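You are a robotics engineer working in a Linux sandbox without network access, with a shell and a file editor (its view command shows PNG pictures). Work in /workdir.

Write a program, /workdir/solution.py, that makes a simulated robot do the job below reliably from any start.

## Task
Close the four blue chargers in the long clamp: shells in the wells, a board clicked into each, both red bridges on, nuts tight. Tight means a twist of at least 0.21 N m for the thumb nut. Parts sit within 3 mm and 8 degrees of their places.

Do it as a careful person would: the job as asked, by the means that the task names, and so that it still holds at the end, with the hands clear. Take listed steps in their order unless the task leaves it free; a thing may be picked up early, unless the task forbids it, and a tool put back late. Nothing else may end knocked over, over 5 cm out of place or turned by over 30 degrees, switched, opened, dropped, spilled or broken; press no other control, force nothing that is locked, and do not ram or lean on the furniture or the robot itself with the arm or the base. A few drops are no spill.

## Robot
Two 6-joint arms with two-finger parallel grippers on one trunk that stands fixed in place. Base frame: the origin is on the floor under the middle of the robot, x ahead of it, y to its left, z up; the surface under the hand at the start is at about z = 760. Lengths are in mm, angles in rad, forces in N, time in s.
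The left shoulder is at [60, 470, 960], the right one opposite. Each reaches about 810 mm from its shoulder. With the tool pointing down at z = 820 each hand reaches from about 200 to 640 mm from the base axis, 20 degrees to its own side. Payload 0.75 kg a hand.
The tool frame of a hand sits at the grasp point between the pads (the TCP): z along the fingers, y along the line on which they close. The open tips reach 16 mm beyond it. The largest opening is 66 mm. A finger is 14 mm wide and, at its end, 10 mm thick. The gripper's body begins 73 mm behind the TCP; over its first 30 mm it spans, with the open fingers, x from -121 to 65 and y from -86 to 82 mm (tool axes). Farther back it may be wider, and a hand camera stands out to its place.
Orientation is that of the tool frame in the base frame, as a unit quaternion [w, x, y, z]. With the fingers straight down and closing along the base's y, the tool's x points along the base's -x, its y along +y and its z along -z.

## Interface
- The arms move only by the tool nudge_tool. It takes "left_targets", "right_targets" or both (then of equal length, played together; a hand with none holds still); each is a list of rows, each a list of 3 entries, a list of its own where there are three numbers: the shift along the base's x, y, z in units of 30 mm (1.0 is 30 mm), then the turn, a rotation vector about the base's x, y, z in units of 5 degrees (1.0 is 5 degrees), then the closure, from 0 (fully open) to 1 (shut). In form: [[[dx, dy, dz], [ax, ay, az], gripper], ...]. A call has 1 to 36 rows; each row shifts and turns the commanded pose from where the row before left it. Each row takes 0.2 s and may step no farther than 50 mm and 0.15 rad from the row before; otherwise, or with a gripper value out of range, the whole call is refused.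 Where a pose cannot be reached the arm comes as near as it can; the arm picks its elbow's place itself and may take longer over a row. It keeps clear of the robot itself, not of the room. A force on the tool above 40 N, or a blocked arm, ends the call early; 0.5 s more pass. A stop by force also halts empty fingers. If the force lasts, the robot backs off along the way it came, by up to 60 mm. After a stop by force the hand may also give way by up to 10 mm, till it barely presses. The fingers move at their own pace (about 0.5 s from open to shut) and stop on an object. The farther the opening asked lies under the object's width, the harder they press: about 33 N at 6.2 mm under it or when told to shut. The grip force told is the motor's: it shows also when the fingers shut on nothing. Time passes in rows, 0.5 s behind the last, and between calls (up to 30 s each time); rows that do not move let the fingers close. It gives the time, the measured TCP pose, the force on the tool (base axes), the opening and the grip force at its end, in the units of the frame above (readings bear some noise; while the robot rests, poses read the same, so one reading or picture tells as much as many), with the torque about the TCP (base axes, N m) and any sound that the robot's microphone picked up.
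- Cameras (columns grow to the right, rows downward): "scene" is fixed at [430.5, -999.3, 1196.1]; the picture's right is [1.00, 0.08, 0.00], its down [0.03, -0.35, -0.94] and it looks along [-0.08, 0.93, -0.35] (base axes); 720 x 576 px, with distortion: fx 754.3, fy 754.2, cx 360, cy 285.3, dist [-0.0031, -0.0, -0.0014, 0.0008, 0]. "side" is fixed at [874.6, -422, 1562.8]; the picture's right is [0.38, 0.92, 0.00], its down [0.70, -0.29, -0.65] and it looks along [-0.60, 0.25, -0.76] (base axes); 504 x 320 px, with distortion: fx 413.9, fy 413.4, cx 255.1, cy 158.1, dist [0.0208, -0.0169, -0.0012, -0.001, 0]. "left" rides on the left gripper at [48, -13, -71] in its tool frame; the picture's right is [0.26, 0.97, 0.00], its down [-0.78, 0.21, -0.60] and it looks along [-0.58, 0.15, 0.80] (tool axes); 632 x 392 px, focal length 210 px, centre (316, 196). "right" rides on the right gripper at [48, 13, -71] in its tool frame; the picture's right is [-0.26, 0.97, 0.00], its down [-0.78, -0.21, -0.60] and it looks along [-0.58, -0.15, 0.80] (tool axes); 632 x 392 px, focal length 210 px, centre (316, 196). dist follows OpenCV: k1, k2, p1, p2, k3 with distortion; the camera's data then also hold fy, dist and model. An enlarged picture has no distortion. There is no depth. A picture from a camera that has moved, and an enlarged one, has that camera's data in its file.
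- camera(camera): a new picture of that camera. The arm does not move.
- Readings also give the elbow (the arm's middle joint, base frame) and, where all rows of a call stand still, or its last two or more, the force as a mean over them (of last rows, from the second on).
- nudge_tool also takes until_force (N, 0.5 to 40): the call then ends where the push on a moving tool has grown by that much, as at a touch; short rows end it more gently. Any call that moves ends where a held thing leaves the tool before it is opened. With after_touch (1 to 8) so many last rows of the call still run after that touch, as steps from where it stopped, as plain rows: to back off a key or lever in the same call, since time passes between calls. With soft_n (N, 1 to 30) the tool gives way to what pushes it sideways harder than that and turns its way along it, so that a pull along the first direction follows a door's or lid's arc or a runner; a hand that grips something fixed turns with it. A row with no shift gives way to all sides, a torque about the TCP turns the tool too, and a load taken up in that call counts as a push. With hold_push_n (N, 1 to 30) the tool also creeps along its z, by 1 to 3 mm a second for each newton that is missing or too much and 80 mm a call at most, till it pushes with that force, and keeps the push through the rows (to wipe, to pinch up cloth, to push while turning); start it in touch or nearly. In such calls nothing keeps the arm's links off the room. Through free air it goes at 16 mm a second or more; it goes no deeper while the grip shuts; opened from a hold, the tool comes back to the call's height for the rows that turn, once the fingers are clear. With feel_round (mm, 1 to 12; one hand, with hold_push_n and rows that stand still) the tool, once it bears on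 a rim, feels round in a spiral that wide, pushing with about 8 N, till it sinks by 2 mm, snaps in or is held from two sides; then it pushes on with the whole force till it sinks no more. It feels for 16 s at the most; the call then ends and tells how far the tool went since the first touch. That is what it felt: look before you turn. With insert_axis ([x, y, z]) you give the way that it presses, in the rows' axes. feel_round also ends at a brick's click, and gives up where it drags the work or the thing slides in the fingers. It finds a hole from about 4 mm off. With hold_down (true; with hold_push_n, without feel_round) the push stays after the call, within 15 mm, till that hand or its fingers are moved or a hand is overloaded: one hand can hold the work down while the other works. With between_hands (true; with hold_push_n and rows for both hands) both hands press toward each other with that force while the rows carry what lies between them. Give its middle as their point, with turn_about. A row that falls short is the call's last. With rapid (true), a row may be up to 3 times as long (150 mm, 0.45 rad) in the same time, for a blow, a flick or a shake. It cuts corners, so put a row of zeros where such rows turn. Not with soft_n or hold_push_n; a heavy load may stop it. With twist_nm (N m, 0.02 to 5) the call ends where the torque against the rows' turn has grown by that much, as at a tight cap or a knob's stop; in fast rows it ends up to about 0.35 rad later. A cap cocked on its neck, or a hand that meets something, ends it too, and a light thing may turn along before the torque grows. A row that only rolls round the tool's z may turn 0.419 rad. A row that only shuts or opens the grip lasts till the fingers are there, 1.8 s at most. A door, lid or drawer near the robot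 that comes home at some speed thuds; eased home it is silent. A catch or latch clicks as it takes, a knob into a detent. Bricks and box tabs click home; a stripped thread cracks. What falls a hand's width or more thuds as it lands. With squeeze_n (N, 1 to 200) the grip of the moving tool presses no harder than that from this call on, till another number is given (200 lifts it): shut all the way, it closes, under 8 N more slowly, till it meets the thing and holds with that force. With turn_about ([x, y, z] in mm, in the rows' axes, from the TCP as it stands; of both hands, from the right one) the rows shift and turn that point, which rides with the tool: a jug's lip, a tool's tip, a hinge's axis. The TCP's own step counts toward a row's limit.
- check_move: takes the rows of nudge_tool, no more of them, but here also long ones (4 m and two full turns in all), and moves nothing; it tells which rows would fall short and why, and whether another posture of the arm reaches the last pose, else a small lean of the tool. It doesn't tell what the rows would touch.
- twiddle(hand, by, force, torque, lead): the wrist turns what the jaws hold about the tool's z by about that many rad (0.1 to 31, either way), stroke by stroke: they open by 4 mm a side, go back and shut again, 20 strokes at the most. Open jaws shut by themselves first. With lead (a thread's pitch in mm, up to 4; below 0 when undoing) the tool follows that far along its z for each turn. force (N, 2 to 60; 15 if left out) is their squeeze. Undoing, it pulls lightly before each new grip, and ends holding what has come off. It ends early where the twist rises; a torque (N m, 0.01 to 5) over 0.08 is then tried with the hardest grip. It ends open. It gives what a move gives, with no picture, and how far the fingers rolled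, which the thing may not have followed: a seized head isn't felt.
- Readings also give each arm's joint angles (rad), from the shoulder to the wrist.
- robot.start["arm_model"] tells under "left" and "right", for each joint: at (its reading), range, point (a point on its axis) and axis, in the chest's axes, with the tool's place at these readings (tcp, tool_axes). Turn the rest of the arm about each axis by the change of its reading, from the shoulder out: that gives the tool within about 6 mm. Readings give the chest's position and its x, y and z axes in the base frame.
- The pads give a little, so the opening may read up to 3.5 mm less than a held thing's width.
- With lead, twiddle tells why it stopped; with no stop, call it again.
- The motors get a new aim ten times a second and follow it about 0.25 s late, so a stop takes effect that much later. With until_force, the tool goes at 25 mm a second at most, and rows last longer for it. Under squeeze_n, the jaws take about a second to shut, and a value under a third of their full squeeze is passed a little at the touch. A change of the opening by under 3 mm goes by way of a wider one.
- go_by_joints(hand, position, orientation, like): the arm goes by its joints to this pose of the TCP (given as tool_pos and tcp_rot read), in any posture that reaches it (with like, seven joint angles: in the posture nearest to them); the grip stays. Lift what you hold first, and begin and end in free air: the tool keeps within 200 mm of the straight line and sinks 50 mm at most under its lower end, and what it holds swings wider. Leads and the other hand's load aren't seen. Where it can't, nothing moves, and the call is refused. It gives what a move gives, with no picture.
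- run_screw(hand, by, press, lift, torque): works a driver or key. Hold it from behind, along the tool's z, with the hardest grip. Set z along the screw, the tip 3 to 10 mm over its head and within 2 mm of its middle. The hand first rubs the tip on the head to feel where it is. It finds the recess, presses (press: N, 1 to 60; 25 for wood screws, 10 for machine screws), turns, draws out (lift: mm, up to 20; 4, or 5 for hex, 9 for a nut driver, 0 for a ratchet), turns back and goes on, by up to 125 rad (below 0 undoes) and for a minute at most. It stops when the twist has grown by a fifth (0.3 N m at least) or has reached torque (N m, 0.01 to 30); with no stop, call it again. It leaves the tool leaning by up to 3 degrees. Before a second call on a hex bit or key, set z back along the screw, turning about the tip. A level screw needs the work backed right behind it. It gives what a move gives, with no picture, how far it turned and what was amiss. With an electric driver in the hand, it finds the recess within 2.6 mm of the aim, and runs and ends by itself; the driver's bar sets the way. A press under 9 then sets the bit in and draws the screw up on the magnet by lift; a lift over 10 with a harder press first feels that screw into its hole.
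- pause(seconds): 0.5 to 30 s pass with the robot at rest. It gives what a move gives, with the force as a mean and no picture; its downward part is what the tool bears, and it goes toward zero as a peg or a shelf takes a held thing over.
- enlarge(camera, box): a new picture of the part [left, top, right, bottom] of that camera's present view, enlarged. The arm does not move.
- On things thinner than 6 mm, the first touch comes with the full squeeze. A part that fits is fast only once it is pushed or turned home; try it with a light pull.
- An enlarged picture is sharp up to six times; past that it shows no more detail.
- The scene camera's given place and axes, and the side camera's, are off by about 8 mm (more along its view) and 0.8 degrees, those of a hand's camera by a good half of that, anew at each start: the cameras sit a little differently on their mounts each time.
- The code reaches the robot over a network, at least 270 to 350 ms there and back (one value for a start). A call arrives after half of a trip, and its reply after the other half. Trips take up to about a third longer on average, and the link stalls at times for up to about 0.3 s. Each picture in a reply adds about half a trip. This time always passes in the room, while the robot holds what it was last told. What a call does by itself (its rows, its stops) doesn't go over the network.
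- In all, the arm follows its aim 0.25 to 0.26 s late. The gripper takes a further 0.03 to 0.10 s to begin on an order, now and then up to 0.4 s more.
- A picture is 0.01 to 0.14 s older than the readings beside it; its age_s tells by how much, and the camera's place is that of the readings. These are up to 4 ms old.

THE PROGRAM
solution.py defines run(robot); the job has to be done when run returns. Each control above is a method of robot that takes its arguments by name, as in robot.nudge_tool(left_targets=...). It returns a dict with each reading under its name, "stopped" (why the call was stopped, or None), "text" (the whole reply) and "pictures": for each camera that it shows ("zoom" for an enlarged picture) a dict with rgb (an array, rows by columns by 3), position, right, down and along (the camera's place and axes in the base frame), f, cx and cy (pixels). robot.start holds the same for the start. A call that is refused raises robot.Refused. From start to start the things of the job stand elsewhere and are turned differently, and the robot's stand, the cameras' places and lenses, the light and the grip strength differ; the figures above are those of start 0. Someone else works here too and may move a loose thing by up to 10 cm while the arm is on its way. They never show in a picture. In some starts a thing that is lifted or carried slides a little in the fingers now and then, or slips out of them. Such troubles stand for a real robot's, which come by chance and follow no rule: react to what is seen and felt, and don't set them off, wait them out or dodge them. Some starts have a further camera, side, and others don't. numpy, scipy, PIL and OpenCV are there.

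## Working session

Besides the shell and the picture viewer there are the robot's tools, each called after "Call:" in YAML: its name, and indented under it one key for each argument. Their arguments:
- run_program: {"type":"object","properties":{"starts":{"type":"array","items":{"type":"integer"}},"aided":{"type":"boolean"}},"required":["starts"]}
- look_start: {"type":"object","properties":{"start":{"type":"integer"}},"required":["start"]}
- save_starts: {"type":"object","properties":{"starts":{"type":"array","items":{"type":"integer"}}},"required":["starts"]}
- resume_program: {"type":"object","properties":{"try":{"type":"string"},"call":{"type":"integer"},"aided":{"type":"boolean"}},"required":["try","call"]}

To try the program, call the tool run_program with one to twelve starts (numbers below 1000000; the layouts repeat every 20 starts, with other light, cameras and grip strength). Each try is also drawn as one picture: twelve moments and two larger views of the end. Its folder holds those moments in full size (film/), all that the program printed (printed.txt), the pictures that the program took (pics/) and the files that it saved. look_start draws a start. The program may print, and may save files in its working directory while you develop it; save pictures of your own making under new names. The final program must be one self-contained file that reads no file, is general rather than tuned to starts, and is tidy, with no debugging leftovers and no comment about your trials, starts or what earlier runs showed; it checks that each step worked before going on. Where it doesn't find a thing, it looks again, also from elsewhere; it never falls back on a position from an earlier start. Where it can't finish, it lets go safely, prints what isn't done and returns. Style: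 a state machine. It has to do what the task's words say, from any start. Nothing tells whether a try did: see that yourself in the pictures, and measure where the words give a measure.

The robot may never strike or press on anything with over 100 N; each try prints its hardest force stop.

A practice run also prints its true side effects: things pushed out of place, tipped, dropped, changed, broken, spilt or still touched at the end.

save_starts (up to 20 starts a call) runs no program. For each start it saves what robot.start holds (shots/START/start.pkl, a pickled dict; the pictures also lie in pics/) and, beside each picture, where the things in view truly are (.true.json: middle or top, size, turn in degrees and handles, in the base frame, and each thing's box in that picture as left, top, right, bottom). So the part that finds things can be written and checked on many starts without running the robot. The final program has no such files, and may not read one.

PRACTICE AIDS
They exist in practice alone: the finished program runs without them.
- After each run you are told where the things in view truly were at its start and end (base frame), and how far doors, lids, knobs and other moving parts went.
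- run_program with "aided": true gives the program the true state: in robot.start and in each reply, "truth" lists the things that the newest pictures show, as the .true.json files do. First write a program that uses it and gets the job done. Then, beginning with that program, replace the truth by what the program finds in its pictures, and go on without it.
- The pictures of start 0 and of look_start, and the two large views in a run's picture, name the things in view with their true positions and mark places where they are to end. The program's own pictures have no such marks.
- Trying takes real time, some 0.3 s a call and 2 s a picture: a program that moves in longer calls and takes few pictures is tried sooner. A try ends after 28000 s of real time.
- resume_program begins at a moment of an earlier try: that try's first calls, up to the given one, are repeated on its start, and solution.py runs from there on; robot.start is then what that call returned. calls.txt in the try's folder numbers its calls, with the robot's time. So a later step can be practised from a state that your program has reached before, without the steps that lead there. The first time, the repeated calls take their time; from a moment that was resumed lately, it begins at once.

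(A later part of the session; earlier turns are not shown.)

View /workdir/tmp/m.png

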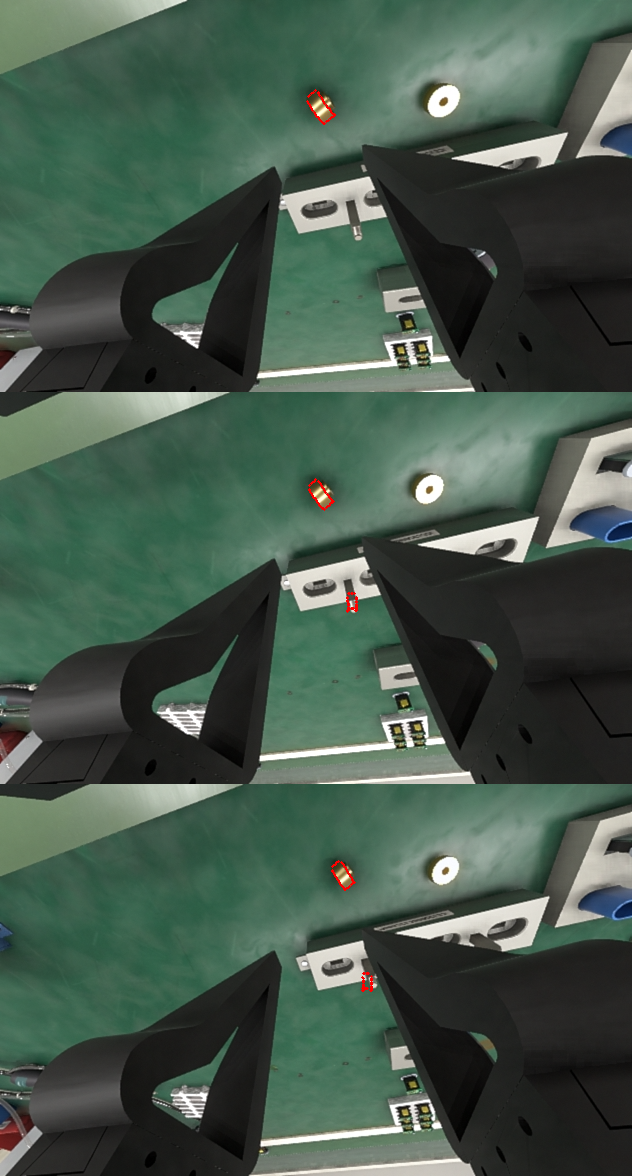

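Call:
run_program:
  starts: [1100,1105,1110,1111,1113,1115,1117,1119,1102,1103,1107,1109]
  aided: false

```text
start 1100: the program ran to its end; ended at 1459 s after 808 calls; force stops 0; side effects: none; picture: runs/041_start1100/film.png
truly, at the start (base frame, mm): blue shell middle [457.0, 19.0, 793.0], turned -87.0 degrees; blue shell middle [460.0, -41.0, 793.0], turned -87.0 degrees; blue shell middle [463.0, -101.0, 793.0], turned -87.0 degrees; blue shell middle [466.0, -161.0, 793.0], turned -87.0 degrees; red bridge middle [536.0, -129.0, 767.0], turned -73.0 degrees; red bridge middle [313.0, 6.0, 767.0], turned 101.0 degrees; tested board middle [403.0, 16.0, 791.0], turned -87.0 degrees; tested board middle [406.0, -43.0, 791.0], turned -87.0 degrees; tested board middle [409.0, -103.0, 791.0], turned -87.0 degrees; tested board middle [412.0, -163.0, 791.0], turned -87.0 degrees; thumb nut middle [383.0, -379.0, 768.0], turned -62.0 degrees; thumb nut middle [390.0, -282.0, 768.0], turned 133.0 degrees; grey kit tray middle [434.0, -72.0, 774.0], turned -87.0 degrees; test button middle [594.0, 22.0, 787.0], slid to -0.0 (shut 0.0, open 3.0); closing jig middle [680.0, -380.0, 781.0], turned -90.0 degrees; tester power button middle [594.0, -25.0, 787.0], slid to -0.0 (shut 0.0, open 3.0)
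truly, at the end (base frame, mm): blue shell middle [460.0, -482.0, 792.0], turned -89.0 degrees; blue shell middle [461.0, -410.0, 792.0], turned -90.0 degrees; blue shell middle [460.0, -353.0, 792.0], turned -92.0 degrees; blue shell middle [460.0, -279.0, 792.0], turned -91.0 degrees; red bridge middle [461.0, -445.0, 831.0], turned -90.0 degrees; red bridge middle [459.0, -316.0, 831.0], turned 90.0 degrees; tested board middle [460.0, -482.0, 804.0], turned -89.0 degrees; tested board middle [461.0, -410.0, 804.0], turned -90.0 degrees; tested board middle [460.0, -353.0, 804.0], turned -91.0 degrees; tested board middle [460.0, -279.0, 804.0], turned -90.0 degrees; thumb nut middle [460.0, -445.0, 847.0], turned 31.0 degrees; thumb nut middle [460.0, -315.0, 847.0], turned -84.0 degrees; screw tub middle [540.0, 400.0, 888.0], turned -90.0 degrees; sponge middle [680.0, 400.0, 866.0]; ink pad middle [604.0, 560.0, 857.0], turned -90.0 degrees
truly, parts that move: test button slides from 0 (shut) to 3 (open) mm: -0 at the start, -0 to -0 on the way, -0 at the end; tester power button slides from 0 (shut) to 3 (open) mm: -0 at the start, -0 to -0 on the way, -0 at the end
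Trouble: the fingers sank too far down the shell.
Trouble: the fingers sank too far down the board.
A board popped under the load; the nut was slackened and the board pressed home again.
Done: the four chargers are closed in the clamp and both nuts are tight.

start 1105: the program ran to its end; ended at 1998 s after 1098 calls; force stops 0; side effects: none; picture: runs/041_start1105/film.png
truly, at the start (base frame, mm): blue shell middle [434.0, 226.0, 793.0], turned -87.0 degrees; blue shell middle [436.0, 166.0, 793.0], turned -87.0 degrees; blue shell middle [439.0, 106.0, 793.0], turned -87.0 degrees; blue shell middle [442.0, 46.0, 793.0], turned -87.0 degrees; red bridge middle [287.0, 109.0, 767.0], turned -130.0 degrees; red bridge middle [284.0, -188.0, 767.0], turned -166.0 degrees; tested board middle [380.0, 223.0, 791.0], turned -87.0 degrees; tested board middle [383.0, 163.0, 791.0], turned -87.0 degrees; tested board middle [385.0, 103.0, 791.0], turned -87.0 degrees; tested board middle [388.0, 43.0, 791.0], turned -87.0 degrees; thumb nut middle [316.0, -101.0, 768.0], turned -7.0 degrees; thumb nut middle [257.0, -260.0, 768.0], turned -99.0 degrees; grey kit tray middle [411.0, 134.0, 774.0], turned -87.0 degrees; usb test plug middle [503.0, 75.0, 764.0], turned -90.0 degrees; fitted charger board middle [567.0, -14.0, 770.0], turned -105.0 degrees; charger middle [578.0, -17.0, 770.0], turned -105.0 degrees
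truly, at the end (base frame, mm): blue shell middle [411.0, -332.0, 792.0], turned -90.0 degrees; blue shell middle [411.0, -258.0, 792.0], turned -90.0 degrees; blue shell middle [411.0, -201.0, 792.0], turned -90.0 degrees; blue shell middle [411.0, -127.0, 792.0], turned -90.0 degrees; red bridge middle [411.0, -295.0, 831.0], turned -90.0 degrees; red bridge middle [411.0, -164.0, 831.0], turned -90.0 degrees; tested board middle [411.0, -332.0, 804.0], turned -89.0 degrees; tested board middle [411.0, -258.0, 804.0], turned -89.0 degrees; tested board middle [411.0, -201.0, 804.0], turned -90.0 degrees; tested board middle [411.0, -127.0, 804.0], turned -91.0 degrees; thumb nut middle [410.0, -295.0, 847.0], turned -171.0 degrees; thumb nut middle [410.0, -165.0, 847.0], turned 117.0 degrees; grey kit tray middle [410.0, 134.0, 774.0], turned -87.0 degrees; test button middle [544.0, 172.0, 787.0], slid to -0.0 (shut 0.0, open 3.0); tester power button middle [544.0, 125.0, 787.0], slid to -0.0 (shut 0.0, open 3.0); charger tester middle [595.0, 200.0, 810.0], turned -90.0 degrees
truly, parts that move: test button slides from 0 (shut) to 3 (open) mm: -0 at the start, -0 to -0 on the way, -0 at the end; tester power button slides from 0 (shut) to 3 (open) mm: -0 at the start, -0 to -0 on the way, -0 at the end
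A board popped under the load; the nut was slackened and the board pressed home again.
Trouble: the nut is not yet tight.
A board popped under the load; the nut was slackened and the board pressed home again.
Done: the four chargers are closed in the clamp and both nuts are tight.

start 1110: the program ran to its end; ended at 2505 s after 1370 calls; force stops 0; side effects: none; picture: runs/041_start1110/film.png
truly, at the start (base frame, mm): blue shell middle [415.0, 142.0, 793.0], turned -94.0 degrees; blue shell middle [410.0, 82.0, 793.0], turned -94.0 degrees; blue shell middle [406.0, 22.0, 793.0], turned -94.0 degrees; blue shell middle [402.0, -38.0, 793.0], turned -94.0 degrees; red bridge middle [273.0, 130.0, 767.0], turned -74.0 degrees; red bridge middle [296.0, -165.0, 767.0], turned 130.0 degrees; tested board middle [361.0, 145.0, 791.0], turned -94.0 degrees; tested board middle [357.0, 85.0, 791.0], turned -94.0 degrees; tested board middle [352.0, 26.0, 791.0], turned -94.0 degrees; tested board middle [348.0, -34.0, 791.0], turned -94.0 degrees; thumb nut middle [288.0, -384.0, 768.0], turned 153.0 degrees; thumb nut middle [504.0, -207.0, 768.0], turned -32.0 degrees; grey kit tray middle [381.0, 54.0, 774.0], turned -94.0 degrees; test button middle [544.0, 122.0, 787.0], slid to -0.0 (shut 0.0, open 3.0); tester power button middle [544.0, 75.0, 787.0], slid to -0.0 (shut 0.0, open 3.0); usb test plug middle [503.0, 25.0, 764.0], turned -90.0 degrees
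truly, at the end (base frame, mm): blue shell middle [410.0, -380.0, 792.0], turned -91.0 degrees; blue shell middle [411.0, -311.0, 792.0], turned -90.0 degrees; blue shell middle [410.0, -252.0, 792.0], turned -90.0 degrees; blue shell middle [411.0, -179.0, 792.0], turned -90.0 degrees; red bridge middle [410.0, -345.0, 831.0], turned -90.0 degrees; red bridge middle [411.0, -215.0, 831.0], turned 90.0 degrees; tested board middle [410.0, -380.0, 804.0], turned -91.0 degrees; tested board middle [411.0, -311.0, 804.0], turned -91.0 degrees; tested board middle [410.0, -252.0, 804.0], turned -91.0 degrees; tested board middle [411.0, -179.0, 804.0], turned -88.0 degrees; thumb nut middle [410.0, -215.0, 847.0], turned 13.0 degrees; thumb nut middle [410.0, -345.0, 847.0], turned -152.0 degrees; screw tub middle [490.0, 500.0, 888.0], turned -90.0 degrees; grey kit tray middle [383.0, 53.0, 774.0], turned -94.0 degrees; test button middle [544.0, 122.0, 787.0], slid to -0.0 (shut 0.0, open 3.0)
truly, parts that move: test button slides from 0 (shut) to 3 (open) mm: -0 at the start, -0 to -0 on the way, -0 at the end; tester power button slides from 0 (shut) to 3 (open) mm: -0 at the start, -0 to -0 on the way, -0 at the end
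Trouble: the fingers sank too far down the shell.
Trouble: the board stopped 33 mm over its seat.
Trouble: the fingers sank too far down the board.
Trouble: the board stopped 33 mm over its seat.
Trouble: the bridge is not where it was.
A board popped under the load; the nut was slackened and the board pressed home again.
A board popped under the load; the nut was slackened and the board pressed home again.
A board popped under the load; the nut was slackened and the board pressed home again.
A board popped under the load; the nut was slackened and the board pressed home again.
A board popped under the load; the nut was slackened and the board pressed home again.
A board popped under the load; the nut was slackened and the board pressed home again.
A board popped under the load; the nut was slackened and the board pressed home again.
Done: the four chargers are closed in the clamp and both nuts are tight.

start 1111: the program ran to its end; ended at 1228 s after 720 calls; force stops 0; side effects: none; picture: runs/041_start1111/film.png
truly, at the start (base frame, mm): blue shell middle [422.0, 130.0, 793.0], turned -90.0 degrees; blue shell middle [422.0, 70.0, 793.0], turned -90.0 degrees; blue shell middle [422.0, 10.0, 793.0], turned -90.0 degrees; blue shell middle [422.0, -50.0, 793.0], turned -90.0 degrees; red bridge middle [289.0, 123.0, 767.0], turned -107.0 degrees; red bridge middle [286.0, -135.0, 767.0], turned 69.0 degrees; tested board middle [368.0, 130.0, 791.0], turned -90.0 degrees; tested board middle [368.0, 70.0, 791.0], turned -90.0 degrees; tested board middle [368.0, 10.0, 791.0], turned -90.0 degrees; tested board middle [368.0, -50.0, 791.0], turned -90.0 degrees; thumb nut middle [480.0, -164.0, 768.0], turned -150.0 degrees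; thumb nut middle [295.0, -336.0, 768.0], turned -141.0 degrees; grey kit tray middle [395.0, 40.0, 774.0], turned -90.0 degrees; test button middle [544.0, 122.0, 787.0], slid to -0.0 (shut 0.0, open 3.0); tester power button middle [544.0, 75.0, 787.0], slid to -0.0 (shut 0.0, open 3.0); usb test plug middle [503.0, 25.0, 764.0], turned -90.0 degrees
truly, at the end (base frame, mm): blue shell middle [411.0, -382.0, 792.0], turned -90.0 degrees; blue shell middle [410.0, -307.0, 792.0], turned -90.0 degrees; blue shell middle [409.0, -250.0, 792.0], turned -90.0 degrees; blue shell middle [411.0, -178.0, 792.0], turned -90.0 degrees; red bridge middle [401.0, -20.0, 796.0], turned -85.0 degrees; red bridge middle [410.0, -216.0, 832.0], turned 90.0 degrees; tested board middle [411.0, -382.0, 804.0], turned -90.0 degrees; tested board middle [410.0, -307.0, 804.0], turned -90.0 degrees; tested board middle [409.0, -250.0, 804.0], turned -90.0 degrees; tested board middle [411.0, -178.0, 804.0], turned -86.0 degrees; thumb nut middle [480.0, -164.0, 768.0], turned -150.0 degrees; thumb nut middle [295.0, -336.0, 768.0], turned -141.0 degrees; screw tub middle [490.0, 500.0, 888.0], turned -90.0 degrees; grey kit tray middle [394.0, 41.0, 774.0], turned -90.0 degrees; test button middle [544.0, 122.0, 787.0], slid to -0.0 (shut 0.0, open 3.0); sponge middle [630.0, 500.0, 866.0]
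truly, parts that move: test button slides from 0 (shut) to 3 (open) mm: -0 at the start, -0 to -0 on the way, -0 at the end; tester power button slides from 0 (shut) to 3 (open) mm: -0 at the start, -0 to -0 on the way, -0 at the end
Trouble: the shell stopped 17 mm over its seat.
Trouble: the board stopped 33 mm over its seat.
Trouble: the board stopped 34 mm over its seat.
Trouble: the board stopped 14 mm over its seat.
Trouble: the board stopped 15 mm over its seat.
Trouble: the board stopped 15 mm over its seat.
Trouble: the right arm was stopped: stopped in row 8 (right hand): the held thing left the tool; the commanded pose is now the measured one.
Trouble: the bridge has slipped out of the fingers.
Trouble: no bridge was found within reach.
Trouble: no bridge was found within reach.
Not done: 1 x bridge.
Not done: 2 x nut.

start 1113: the program ran to its end; ended at 1739 s after 968 calls; force stops 0; side effects: none; picture: runs/041_start1113/film.png
truly, at the start (base frame, mm): blue shell middle [401.0, 96.0, 793.0], turned -90.0 degrees; blue shell middle [401.0, 36.0, 793.0], turned -90.0 degrees; blue shell middle [401.0, -24.0, 793.0], turned -90.0 degrees; blue shell middle [401.0, -84.0, 793.0], turned -90.0 degrees; red bridge middle [270.0, 141.0, 767.0], turned 62.0 degrees; red bridge middle [271.0, -31.0, 767.0], turned 67.0 degrees; tested board middle [347.0, 96.0, 791.0], turned -90.0 degrees; tested board middle [347.0, 36.0, 791.0], turned -90.0 degrees; tested board middle [347.0, -24.0, 791.0], turned -90.0 degrees; tested board middle [347.0, -84.0, 791.0], turned -90.0 degrees; thumb nut middle [471.0, -99.0, 768.0], turned -150.0 degrees; thumb nut middle [332.0, -245.0, 768.0], turned -43.0 degrees; grey kit tray middle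 [374.0, 6.0, 774.0], turned -90.0 degrees; usb test plug middle [503.0, 25.0, 764.0], turned -90.0 degrees; tester power button middle [544.0, 75.0, 787.0], slid to -0.0 (shut 0.0, open 3.0); test button middle [544.0, 122.0, 787.0], slid to -0.0 (shut 0.0, open 3.0)
truly, at the end (base frame, mm): blue shell middle [410.0, -381.0, 792.0], turned -90.0 degrees; blue shell middle [411.0, -308.0, 792.0], turned -90.0 degrees; blue shell middle [410.0, -252.0, 792.0], turned -91.0 degrees; blue shell middle [411.0, -178.0, 792.0], turned -91.0 degrees; red bridge middle [411.0, -344.0, 831.0], turned 90.0 degrees; red bridge middle [410.0, -215.0, 831.0], turned -92.0 degrees; tested board middle [410.0, -381.0, 804.0], turned -92.0 degrees; tested board middle [411.0, -308.0, 804.0], turned -86.0 degrees; tested board middle [410.0, -252.0, 804.0], turned -89.0 degrees; tested board middle [411.0, -178.0, 804.0], turned -91.0 degrees; thumb nut middle [410.0, -215.0, 847.0], turned 57.0 degrees; thumb nut middle [410.0, -345.0, 847.0], turned 79.0 degrees; screw tub middle [490.0, 500.0, 888.0], turned -90.0 degrees; test button middle [544.0, 122.0, 787.0], slid to -0.0 (shut 0.0, open 3.0); grey kit tray middle [375.0, 7.0, 774.0], turned -91.0 degrees
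truly, parts that move: tester power button slides from 0 (shut) to 3 (open) mm: -0 at the start, -0 to -0 on the way, -0 at the end; test button slides from 0 (shut) to 3 (open) mm: -0 at the start, -0 to -0 on the way, -0 at the end
Trouble: the board stopped 33 mm over its seat.
A board popped under the load; the nut was slackened and the board pressed home again.
A board popped under the load; the nut was slackened and the board pressed home again.
A board popped under the load; the nut was slackened and the board pressed home again.
Done: the four chargers are closed in the clamp and both nuts are tight.

start 1115: the program ran to its end; ended at 2180 s after 1244 calls; force stops 0; side effects: none; picture: runs/041_start1115/film.png
truly, at the start (base frame, mm): blue shell middle [419.0, 114.0, 793.0], turned -84.0 degrees; blue shell middle [425.0, 55.0, 793.0], turned -84.0 degrees; blue shell middle [432.0, -5.0, 793.0], turned -84.0 degrees; blue shell middle [439.0, -65.0, 793.0], turned -84.0 degrees; red bridge middle [264.0, 83.0, 767.0], turned -107.0 degrees; red bridge middle [368.0, 209.0, 767.0], turned -7.0 degrees; tested board middle [365.0, 108.0, 791.0], turned -83.0 degrees; tested board middle [372.0, 48.0, 791.0], turned -83.0 degrees; tested board middle [378.0, -11.0, 791.0], turned -83.0 degrees; tested board middle [385.0, -71.0, 791.0], turned -83.0 degrees; thumb nut middle [305.0, -396.0, 768.0], turned -85.0 degrees; thumb nut middle [286.0, -63.0, 768.0], turned -89.0 degrees; grey kit tray middle [402.0, 22.0, 774.0], turned -84.0 degrees; test button middle [544.0, 122.0, 787.0], slid to -0.0 (shut 0.0, open 3.0); tester power button middle [544.0, 75.0, 787.0], slid to -0.0 (shut 0.0, open 3.0); usb test plug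 middle [503.0, 25.0, 764.0], turned -90.0 degrees
truly, at the end (base frame, mm): blue shell middle [411.0, -383.0, 792.0], turned -90.0 degrees; blue shell middle [411.0, -307.0, 792.0], turned -90.0 degrees; blue shell middle [410.0, -253.0, 792.0], turned -91.0 degrees; blue shell middle [410.0, -177.0, 792.0], turned -90.0 degrees; red bridge middle [411.0, -214.0, 831.0], turned 89.0 degrees; red bridge middle [411.0, -344.0, 831.0], turned -91.0 degrees; tested board middle [411.0, -383.0, 804.0], turned -91.0 degrees; tested board middle [411.0, -307.0, 804.0], turned -90.0 degrees; tested board middle [410.0, -253.0, 804.0], turned -90.0 degrees; tested board middle [411.0, -177.0, 804.0], turned -93.0 degrees; thumb nut middle [410.0, -345.0, 847.0], turned 92.0 degrees; thumb nut middle [410.0, -215.0, 847.0], turned 134.0 degrees; screw tub middle [490.0, 500.0, 888.0], turned -90.0 degrees; test button middle [544.0, 122.0, 787.0], slid to -0.0 (shut 0.0, open 3.0); grey kit tray middle [401.0, 19.0, 774.0], turned -83.0 degrees
truly, parts that move: test button slides from 0 (shut) to 3 (open) mm: -0 at the start, -0 to -0 on the way, -0 at the end; tester power button slides from 0 (shut) to 3 (open) mm: -0 at the start, -0 to -0 on the way, -0 at the end
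Trouble: the board stopped 35 mm over its seat.
Trouble: the board stopped 16 mm over its seat.
Trouble: the board stopped 6 mm over its seat.
Trouble: the board stopped 16 mm over its seat.
Trouble: the board stopped 18 mm over its seat.
Trouble: the board stopped 33 mm over its seat.
Trouble: the bridge is not where it was.
Trouble: the right arm was stopped: stopped in row 11 (right hand): the held thing left the tool; the commanded pose is now the measured one.
Trouble: the bridge has slipped out of the fingers.
A board popped under the load; the nut was slackened and the board pressed home again.
A board popped under the load; the nut was slackened and the board pressed home again.
A board popped under the load; the nut was slackened and the board pressed home again.
A board popped under the load; the nut was slackened and the board pressed home again.
Done: the four chargers are closed in the clamp and both nuts are tight.

start 1117: the program ran to its end; ended at 2047 s after 1169 calls; force stops 0; side effects: none; picture: runs/041_start1117/film.png
truly, at the start (base frame, mm): blue shell middle [415.0, 196.0, 793.0], turned -90.0 degrees; blue shell middle [415.0, 136.0, 793.0], turned -90.0 degrees; blue shell middle [414.0, 76.0, 793.0], turned -90.0 degrees; blue shell middle [414.0, 16.0, 793.0], turned -90.0 degrees; red bridge middle [292.0, -168.0, 767.0], turned -164.0 degrees; red bridge middle [276.0, 12.0, 767.0], turned -69.0 degrees; tested board middle [361.0, 196.0, 791.0], turned -90.0 degrees; tested board middle [361.0, 136.0, 791.0], turned -90.0 degrees; tested board middle [360.0, 76.0, 791.0], turned -90.0 degrees; tested board middle [360.0, 16.0, 791.0], turned -90.0 degrees; thumb nut middle [474.0, -91.0, 768.0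], turned 4.0 degrees; thumb nut middle [308.0, -262.0, 768.0], turned 119.0 degrees; grey kit tray middle [387.0, 106.0, 774.0], turned -90.0 degrees; test button middle [544.0, 172.0, 787.0], slid to -0.0 (shut 0.0, open 3.0); tester power button middle [544.0, 125.0, 787.0], slid to -0.0 (shut 0.0, open 3.0); usb test plug middle [503.0, 75.0, 764.0], turned -90.0 degrees
truly, at the end (base frame, mm): blue shell middle [411.0, -332.0, 792.0], turned -90.0 degrees; blue shell middle [411.0, -258.0, 792.0], turned -90.0 degrees; blue shell middle [410.0, -199.0, 792.0], turned -90.0 degrees; blue shell middle [410.0, -129.0, 792.0], turned -91.0 degrees; red bridge middle [411.0, -294.0, 831.0], turned -90.0 degrees; red bridge middle [410.0, -166.0, 831.0], turned -90.0 degrees; tested board middle [411.0, -332.0, 804.0], turned -88.0 degrees; tested board middle [411.0, -258.0, 804.0], turned -90.0 degrees; tested board middle [410.0, -199.0, 804.0], turned -92.0 degrees; tested board middle [410.0, -129.0, 804.0], turned -90.0 degrees; thumb nut middle [410.0, -295.0, 847.0], turned -128.0 degrees; thumb nut middle [410.0, -165.0, 847.0], turned -33.0 degrees; screw tub middle [490.0, 550.0, 888.0], turned -90.0 degrees; grey kit tray middle [386.0, 105.0, 774.0], turned -90.0 degrees; test button middle [544.0, 172.0, 787.0], slid to -0.0 (shut 0.0, open 3.0); tester power button middle [544.0, 125.0, 787.0], slid to -0.0 (shut 0.0, open 3.0)
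truly, parts that move: test button slides from 0 (shut) to 3 (open) mm: -0 at the start, -0 to -0 on the way, -0 at the end; tester power button slides from 0 (shut) to 3 (open) mm: -0 at the start, -0 to -0 on the way, -0 at the end
Trouble: the shell stopped 8 mm over its seat.
Trouble: the board stopped 18 mm over its seat.
Trouble: the board stopped 33 mm over its seat.
Trouble: the board stopped 14 mm over its seat.
Trouble: the board stopped 15 mm over its seat.
Trouble: the board stopped 15 mm over its seat.
Trouble: the board stopped 4 mm over its seat.
Trouble: the board stopped 16 mm over its seat.
Trouble: the board stopped 16 mm over its seat.
Trouble: the board stopped 15 mm over its seat.
Trouble: the board stopped 18 mm over its seat.
Trouble: the fingers closed to 0 mm on the bridge.
Trouble: the bridge is not where it was.
A board popped under the load; the nut was slackened and the board pressed home again.
Done: the four chargers are closed in the clamp and both nuts are tight.

start 1119: the program ran to its end; ended at 1826 s after 1016 calls; force stops 0; side effects: none; picture: runs/041_start1119/film.png
truly, at the start (base frame, mm): blue shell middle [430.0, 214.0, 793.0], turned -89.0 degrees; blue shell middle [431.0, 154.0, 793.0], turned -89.0 degrees; blue shell middle [432.0, 94.0, 793.0], turned -89.0 degrees; blue shell middle [433.0, 34.0, 793.0], turned -89.0 degrees; red bridge middle [374.0, 341.0, 767.0], turned -157.0 degrees; red bridge middle [293.0, 6.0, 767.0], turned -119.0 degrees; tested board middle [376.0, 213.0, 791.0], turned -89.0 degrees; tested board middle [377.0, 153.0, 791.0], turned -89.0 degrees; tested board middle [378.0, 93.0, 791.0], turned -89.0 degrees; tested board middle [379.0, 33.0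, 791.0], turned -89.0 degrees; thumb nut middle [327.0, -219.0, 768.0], turned -19.0 degrees; thumb nut middle [355.0, -354.0, 768.0], turned -51.0 degrees; grey kit tray middle [405.0, 123.0, 774.0], turned -89.0 degrees; tester power button middle [544.0, 175.0, 787.0], slid to -0.0 (shut 0.0, open 3.0); test button middle [544.0, 222.0, 787.0], slid to -0.0 (shut 0.0, open 3.0); usb test plug middle [503.0, 125.0, 764.0], turned -90.0 degrees
truly, at the end (base frame, mm): blue shell middle [411.0, -79.0, 792.0], turned -90.0 degrees; blue shell middle [410.0, -280.0, 792.0], turned -91.0 degrees; blue shell middle [411.0, -208.0, 792.0], turned -92.0 degrees; blue shell middle [409.0, -150.0, 792.0], turned -90.0 degrees; red bridge middle [411.0, -244.0, 831.0], turned -90.0 degrees; red bridge middle [410.0, -115.0, 831.0], turned 90.0 degrees; tested board middle [410.0, -280.0, 804.0], turned -90.0 degrees; tested board middle [411.0, -208.0, 804.0], turned -90.0 degrees; tested board middle [409.0, -150.0, 804.0], turned -91.0 degrees; tested board middle [411.0, -79.0, 804.0], turned -89.0 degrees; thumb nut middle [410.0, -115.0, 847.0], turned -154.0 degrees; thumb nut middle [410.0, -245.0, 847.0], turned 165.0 degrees; grey kit tray middle [407.0, 122.0, 774.0], turned -87.0 degrees; test button middle [544.0, 222.0, 787.0], slid to -0.0 (shut 0.0, open 3.0); screw tub middle [490.0, 600.0, 888.0], turned -90.0 degrees; tester power button middle [544.0, 175.0, 787.0], slid to -0.0 (shut 0.0, open 3.0)
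truly, parts that move: tester power button slides from 0 (shut) to 3 (open) mm: -0 at the start, -0 to -0 on the way, -0 at the end; test button slides from 0 (shut) to 3 (open) mm: -0 at the start, -0 to -0 on the way, -0 at the end
Trouble: the board stopped 15 mm over its seat.
Trouble: the board stopped 16 mm over its seat.
Trouble: the board stopped 34 mm over its seat.
Trouble: the board stopped 17 mm over its seat.
Trouble: the board stopped 15 mm over its seat.
Done: the four chargers are closed in the clamp and both nuts are tight.

start 1102: the program ran to its end; ended at 2111 s after 1178 calls; force stops 0; side effects: none; picture: runs/041_start1102/film.png
truly, at the start (base frame, mm): blue shell middle [487.0, 192.0, 793.0], turned -96.0 degrees; blue shell middle [480.0, 133.0, 793.0], turned -96.0 degrees; blue shell middle [474.0, 73.0, 793.0], turned -96.0 degrees; blue shell middle [468.0, 13.0, 793.0], turned -96.0 degrees; red bridge middle [324.0, 134.0, 767.0], turned -115.0 degrees; red bridge middle [337.0, -71.0, 767.0], turned 100.0 degrees; tested board middle [433.0, 198.0, 791.0], turned -96.0 degrees; tested board middle [427.0, 138.0, 791.0], turned -96.0 degrees; tested board middle [420.0, 79.0, 791.0], turned -96.0 degrees; tested board middle [414.0, 19.0, 791.0], turned -96.0 degrees; thumb nut middle [377.0, -201.0, 768.0], turned -53.0 degrees; thumb nut middle [511.0, -71.0, 768.0], turned 13.0 degrees; grey kit tray middle [450.0, 106.0, 774.0], turned -96.0 degrees; test button middle [594.0, 172.0, 787.0], slid to -0.0 (shut 0.0, open 3.0); tester power button middle [594.0, 125.0, 787.0], slid to -0.0 (shut 0.0, open 3.0); usb test plug middle [553.0, 75.0, 764.0], turned -90.0 degrees
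truly, at the end (base frame, mm): blue shell middle [461.0, -127.0, 792.0], turned -90.0 degrees; blue shell middle [460.0, -331.0, 792.0], turned -90.0 degrees; blue shell middle [461.0, -260.0, 792.0], turned -91.0 degrees; blue shell middle [460.0, -200.0, 792.0], turned -90.0 degrees; red bridge middle [461.0, -294.0, 831.0], turned -90.0 degrees; red bridge middle [461.0, -164.0, 831.0], turned 90.0 degrees; tested board middle [460.0, -331.0, 804.0], turned -89.0 degrees; tested board middle [461.0, -260.0, 804.0], turned -93.0 degrees; tested board middle [460.0, -200.0, 804.0], turned -90.0 degrees; tested board middle [461.0, -127.0, 804.0], turned -90.0 degrees; thumb nut middle [460.0, -165.0, 847.0], turned 169.0 degrees; thumb nut middle [460.0, -295.0, 847.0], turned -153.0 degrees; grey kit tray middle [447.0, 108.0, 774.0], turned -97.0 degrees; screw tub middle [540.0, 550.0, 888.0], turned -90.0 degrees; test button middle [594.0, 172.0, 787.0], slid to -0.0 (shut 0.0, open 3.0)
truly, parts that move: test button slides from 0 (shut) to 3 (open) mm: -0 at the start, -0 to -0 on the way, -0 at the end; tester power button slides from 0 (shut) to 3 (open) mm: -0 at the start, -0 to -0 on the way, -0 at the end
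Trouble: the shell stopped 9 mm over its seat.
Trouble: the board stopped 17 mm over its seat.
Trouble: the board stopped 18 mm over its seat.
Trouble: the board stopped 15 mm over its seat.
Trouble: the board stopped 32 mm over its seat.
Trouble: the board stopped 33 mm over its seat.
A board popped under the load; the nut was slackened and the board pressed home again.
A board popped under the load; the nut was slackened and the board pressed home again.
Done: the four chargers are closed in the clamp and both nuts are tight.

start 1103: the program ran to its end; ended at 2094 s after 1199 calls; force stops 0; side effects: none; picture: runs/041_start1103/film.png
truly, at the start (base frame, mm): blue shell middle [404.0, 7.0, 793.0], turned -103.0 degrees; blue shell middle [391.0, -51.0, 793.0], turned -103.0 degrees; blue shell middle [378.0, -110.0, 793.0], turned -103.0 degrees; blue shell middle [365.0, -168.0, 793.0], turned -103.0 degrees; red bridge middle [354.0, 136.0, 767.0], turned -32.0 degrees; red bridge middle [351.0, -371.0, 767.0], turned 82.0 degrees; tested board middle [352.0, 19.0, 791.0], turned -102.0 degrees; tested board middle [339.0, -39.0, 791.0], turned -102.0 degrees; tested board middle [326.0, -98.0, 791.0], turned -102.0 degrees; tested board middle [312.0, -157.0, 791.0], turned -102.0 degrees; thumb nut middle [480.0, -133.0, 768.0], turned 25.0 degrees; thumb nut middle [467.0, -233.0, 768.0], turned 178.0 degrees; grey kit tray middle [358.0, -75.0, 774.0], turned -103.0 degrees; usb test plug middle [503.0, -75.0, 764.0], turned -90.0 degrees; tester power button middle [544.0, -25.0, 787.0], slid to -0.0 (shut 0.0, open 3.0); test button middle [544.0, 22.0, 787.0], slid to -0.0 (shut 0.0, open 3.0)
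truly, at the end (base frame, mm): blue shell middle [409.0, -482.0, 792.0], turned -90.0 degrees; blue shell middle [410.0, -411.0, 792.0], turned -89.0 degrees; blue shell middle [411.0, -352.0, 792.0], turned -90.0 degrees; blue shell middle [411.0, -280.0, 792.0], turned -90.0 degrees; red bridge middle [410.0, -445.0, 831.0], turned -91.0 degrees; red bridge middle [411.0, -314.0, 831.0], turned -90.0 degrees; tested board middle [409.0, -482.0, 804.0], turned -89.0 degrees; tested board middle [410.0, -411.0, 804.0], turned -89.0 degrees; tested board middle [411.0, -352.0, 804.0], turned -89.0 degrees; tested board middle [411.0, -280.0, 804.0], turned -88.0 degrees; thumb nut middle [410.0, -315.0, 847.0], turned -142.0 degrees; thumb nut middle [410.0, -445.0, 847.0], turned 31.0 degrees; fitted charger board middle [591.0, -266.0, 770.0], turned -50.0 degrees
truly, parts that move: tester power button slides from 0 (shut) to 3 (open) mm: -0 at the start, -0 to -0 on the way, -0 at the end; test button slides from 0 (shut) to 3 (open) mm: -0 at the start, -0 to -0 on the way, -0 at the end
Trouble: the shell stopped 12 mm over its seat.
Trouble: the shell stopped 15 mm over its seat.
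Trouble: the board stopped 33 mm over its seat.
Trouble: the board stopped 34 mm over its seat.
Trouble: the bridge stopped 4 mm over its seat.
Trouble: the right arm was stopped: stopped in row 9 (right hand): the held thing left the tool; the commanded pose is now the measured one.
Trouble: the nut has slipped out of the fingers.
A board popped under the load; the nut was slackened and the board pressed home again.
A board popped under the load; the nut was slackened and the board pressed home again.
A board popped under the load; the nut was slackened and the board pressed home again.
A board popped under the load; the nut was slackened and the board pressed home again.
A board popped under the load; the nut was slackened and the board pressed home again.
Done: the four chargers are closed in the clamp and both nuts are tight.

start 1107: the program ran to its end; ended at 3374 s after 1989 calls; force stops 0; side effects: none; picture: runs/041_start1107/film.png
truly, at the start (base frame, mm): blue shell middle [472.0, 230.0, 793.0], turned -90.0 degrees; blue shell middle [472.0, 170.0, 793.0], turned -90.0 degrees; blue shell middle [472.0, 110.0, 793.0], turned -90.0 degrees; blue shell middle [472.0, 50.0, 793.0], turned -90.0 degrees; red bridge middle [355.0, 53.0, 767.0], turned -97.0 degrees; red bridge middle [351.0, -133.0, 767.0], turned -83.0 degrees; tested board middle [418.0, 230.0, 791.0], turned -90.0 degrees; tested board middle [418.0, 170.0, 791.0], turned -90.0 degrees; tested board middle [418.0, 110.0, 791.0], turned -90.0 degrees; tested board middle [418.0, 50.0, 791.0], turned -90.0 degrees; thumb nut middle [534.0, -51.0, 768.0], turned 81.0 degrees; thumb nut middle [390.0, -236.0, 768.0], turned -94.0 degrees; grey kit tray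 middle [445.0, 140.0, 774.0], turned -90.0 degrees; test button middle [594.0, 222.0, 787.0], slid to -0.0 (shut 0.0, open 3.0); tester power button middle [594.0, 175.0, 787.0], slid to -0.0 (shut 0.0, open 3.0); fitted charger board middle [641.0, -66.0, 770.0], turned -50.0 degrees
truly, at the end (base frame, mm): blue shell middle [461.0, -79.0, 792.0], turned -90.0 degrees; blue shell middle [461.0, -281.0, 792.0], turned -90.0 degrees; blue shell middle [461.0, -207.0, 792.0], turned -91.0 degrees; blue shell middle [460.0, -150.0, 792.0], turned -91.0 degrees; red bridge middle [461.0, -245.0, 831.0], turned -89.0 degrees; red bridge middle [460.0, -115.0, 831.0], turned -90.0 degrees; tested board middle [461.0, -281.0, 804.0], turned -91.0 degrees; tested board middle [461.0, -207.0, 804.0], turned -95.0 degrees; tested board middle [460.0, -150.0, 804.0], turned -90.0 degrees; tested board middle [461.0, -79.0, 804.0], turned -89.0 degrees; thumb nut middle [460.0, -245.0, 847.0], turned 29.0 degrees; thumb nut middle [460.0, -115.0, 847.0], turned 92.0 degrees; grey kit tray middle [445.0, 138.0, 774.0], turned -89.0 degrees; screw tub middle [540.0, 600.0, 888.0], turned -90.0 degrees; test button middle [594.0, 222.0, 787.0], slid to -0.0 (shut 0.0, open 3.0)
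truly, parts that move: test button slides from 0 (shut) to 3 (open) mm: -0 at the start, -0 to -0 on the way, -0 at the end; tester power button slides from 0 (shut) to 3 (open) mm: -0 at the start, -0 to -0 on the way, -0 at the end
Trouble: the shell stopped 8 mm over its seat.
Trouble: the shell stopped 10 mm over its seat.
Trouble: the board stopped 17 mm over its seat.
Trouble: the fingers sank too far down the board.
A board popped under the load; the nut was slackened and the board pressed home again.
A board popped under the load; the nut was slackened and the board pressed home again.
A board popped under the load; the nut was slackened and the board pressed home again.
Trouble: the nut is not where it was.
A board popped under the load; the nut was slackened and the board pressed home again.
A board popped under the load; the nut was slackened and the board pressed home again.
A board popped under the load; the nut was slackened and the board pressed home again.
A board popped under the load; the nut was slackened and the board pressed home again.
A board popped under the load; the nut was slackened and the board pressed home again.
A board popped under the load; the nut was slackened and the board pressed home again.
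A board popped under the load; the nut was slackened and the board pressed home again.
A board popped under the load; the nut was slackened and the board pressed home again.
A board popped under the load; the nut was slackened and the board pressed home again.
Done: the four chargers are closed in the clamp and both nuts are tight.

start 1109: the program ran to its end; ended at 2344 s after 1317 calls; force stops 0; side effects: none; picture: runs/041_start1109/film.png
truly, at the start (base frame, mm): blue shell middle [477.0, 245.0, 793.0], turned -90.0 degrees; blue shell middle [477.0, 185.0, 793.0], turned -90.0 degrees; blue shell middle [477.0, 125.0, 793.0], turned -90.0 degrees; blue shell middle [478.0, 65.0, 793.0], turned -90.0 degrees; red bridge middle [445.0, 350.0, 767.0], turned -29.0 degrees; red bridge middle [337.0, 266.0, 767.0], turned -124.0 degrees; tested board middle [423.0, 245.0, 791.0], turned -89.0 degrees; tested board middle [423.0, 185.0, 791.0], turned -89.0 degrees; tested board middle [424.0, 125.0, 791.0], turned -89.0 degrees; tested board middle [424.0, 65.0, 791.0], turned -89.0 degrees; thumb nut middle [297.0, -64.0, 768.0], turned -81.0 degrees; thumb nut middle [377.0, -208.0, 768.0], turned -40.0 degrees; grey kit tray middle [450.0, 155.0, 774.0], turned -90.0 degrees; test button middle [594.0, 222.0, 787.0], slid to -0.0 (shut 0.0, open 3.0); tester power button middle [594.0, 175.0, 787.0], slid to -0.0 (shut 0.0, open 3.0); usb test plug middle [553.0, 125.0, 764.0], turned -90.0 degrees
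truly, at the end (base frame, mm): blue shell middle [461.0, -80.0, 792.0], turned -90.0 degrees; blue shell middle [460.0, -280.0, 792.0], turned -90.0 degrees; blue shell middle [461.0, -207.0, 792.0], turned -91.0 degrees; blue shell middle [460.0, -149.0, 792.0], turned -90.0 degrees; red bridge middle [461.0, -244.0, 831.0], turned -90.0 degrees; red bridge middle [461.0, -115.0, 831.0], turned -90.0 degrees; tested board middle [460.0, -280.0, 804.0], turned -91.0 degrees; tested board middle [461.0, -207.0, 804.0], turned -90.0 degrees; tested board middle [460.0, -149.0, 804.0], turned -91.0 degrees; tested board middle [461.0, -80.0, 804.0], turned -93.0 degrees; thumb nut middle [460.0, -245.0, 847.0], turned 136.0 degrees; thumb nut middle [460.0, -115.0, 847.0], turned 173.0 degrees; grey kit tray middle [452.0, 153.0, 774.0], turned -88.0 degrees; test button middle [594.0, 222.0, 787.0], slid to -0.0 (shut 0.0, open 3.0); screw tub middle [540.0, 600.0, 888.0], turned -90.0 degrees; tester power button middle [594.0, 175.0, 787.0], slid to -0.0 (shut 0.0, open 3.0)
truly, parts that move: test button slides from 0 (shut) to 3 (open) mm: -0 at the start, -0 to -0 on the way, -0 at the end; tester power button slides from 0 (shut) to 3 (open) mm: -0 at the start, -0 to -0 on the way, -0 at the end
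Trouble: the shell stopped 8 mm over its seat.
Trouble: the shell stopped 8 mm over its seat.
Trouble: the fingers sank too far down the shell.
Trouble: the board stopped 15 mm over its seat.
Trouble: the board stopped 16 mm over its seat.
Trouble: the board stopped 15 mm over its seat.
Trouble: the board stopped 34 mm over its seat.
Trouble: the board stopped 35 mm over its seat.
Trouble: the fingers sank too far down the bridge.
Trouble: the bridge stopped 6 mm over its seat.
Trouble: the bridge stopped 5 mm over its seat.
Trouble: the right arm was stopped: stopped in row 8 (right hand): the held thing left the tool; the commanded pose is now the measured one.
Trouble: the bridge has slipped out of the fingers.
A board popped under the load; the nut was slackened and the board pressed home again.
A board popped under the load; the nut was slackened and the board pressed home again.
Done: the four chargers are closed in the clamp and both nuts are tight.
```

```bash
cd /workdir; ls runs/041_start1111; ls runs/041_start1111/pics | tail -90 | tr '\n' ' '; tail -110 runs/041_start1111/calls.txt | cut -c1-110 | head -60
```

```text
calls.txt
film
film.png
pics
printed.txt
solution.py
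353_right.json 353_right.png 390_right.json 390_right.png 392_right.json 392_right.png 408_right.json 408_right.png 448_right.json 448_right.png 450_right.json 450_right.png 466_right.json 466_right.png 499_right.json 499_right.png 502_left.json 502_left.png 517_left.json 517_left.png 530_left.json 530_left.png 545_left.json 545_left.png 563_left.json 563_left.png 588_left.json 588_left.png 591_right.json 591_right.png 611_right.json 611_right.png 650_right.json 650_right.png 652_right.json 652_right.png 667_right.json 667_right.png 686_right.json 686_right.png 690_left.json 690_left.png 703_left.json 703_left.png 715_left.json 715_left.png 718_right.json 718_right.png 733_right.json 733_right.png 735_right.json 735_right.png 737_right.json 737_right.png 739_right.json 739_right.png 741_right.json 741_right.png 743_right.json 743_right.png 745_right.json 745_right.png 747_right.json 747_right.png 750_left.json 750_left.png 753_left.json 753_left.png 755_left.json 755_left.png 757_left.json 757_left.png 759_left.json 759_left.png 761_left.json 761_left.png 763_left.json 763_left.png 765_left.json 765_left.png 768_right.json 768_right.png 770_right.json 770_right.png 772_right.json 772_right.png 774_right.json 774_right.png 777_right.json 777_right.png 611 996.8 s nudge_tool
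612 997.1 s camera
613 999.3 s nudge_tool
614 1000.8 s nudge_tool
615 1002.2 s nudge_tool
616 1003.7 s nudge_tool
617 1005.2 s nudge_tool
618 1006.7 s nudge_tool
619 1008.1 s nudge_tool
620 1009.6 s nudge_tool
621 1011.1 s nudge_tool
622 1012.5 s nudge_tool
623 1014.0 s nudge_tool
624 1015.5 s nudge_tool
625 1017.0 s nudge_tool
626 1018.4 s nudge_tool
627 1020.1 s nudge_tool
628 1021.5 s nudge_tool
629 1023.0 s nudge_tool
630 1024.5 s nudge_tool
631 1024.8 s camera
632 1037.8 s nudge_tool
633 1042.7 s nudge_tool
634 1043.0 s camera
635 1044.5 s nudge_tool
636 1046.0 s nudge_tool
637 1047.4 s nudge_tool
638 1049.0 s nudge_tool
639 1050.5 s nudge_tool
640 1051.9 s nudge_tool
641 1053.4 s nudge_tool
642 1054.9 s nudge_tool
643 1056.4 s nudge_tool
644 1058.1 s nudge_tool
645 1059.5 s nudge_tool
646 1065.7 s nudge_tool
647 1066.1 s camera
648 1068.7 s nudge_tool
649 1070.2 s nudge_tool
650 1071.6 s nudge_tool
651 1073.1 s nudge_tool
652 1074.6 s nudge_tool
653 1076.0 s nudge_tool
654 1077.5 s nudge_tool
655 1079.0 s nudge_tool
656 1080.7 s nudge_tool
657 1082.2 s nudge_tool
658 1083.7 s nudge_tool
659 1084.0 s camera
660 1091.2 s nudge_tool
661 1096.1 s nudge_tool
662 1096.5 s camera
663 1098.7 s nudge_tool
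664 1100.3 s nudge_tool
665 1101.7 s nudge_tool
666 1103.2 s nudge_tool
667 1104.6 s nudge_tool
668 1106.1 s nudge_tool
669 1107.6 s nudge_tool
670 1109.1 s nudge_tool
```

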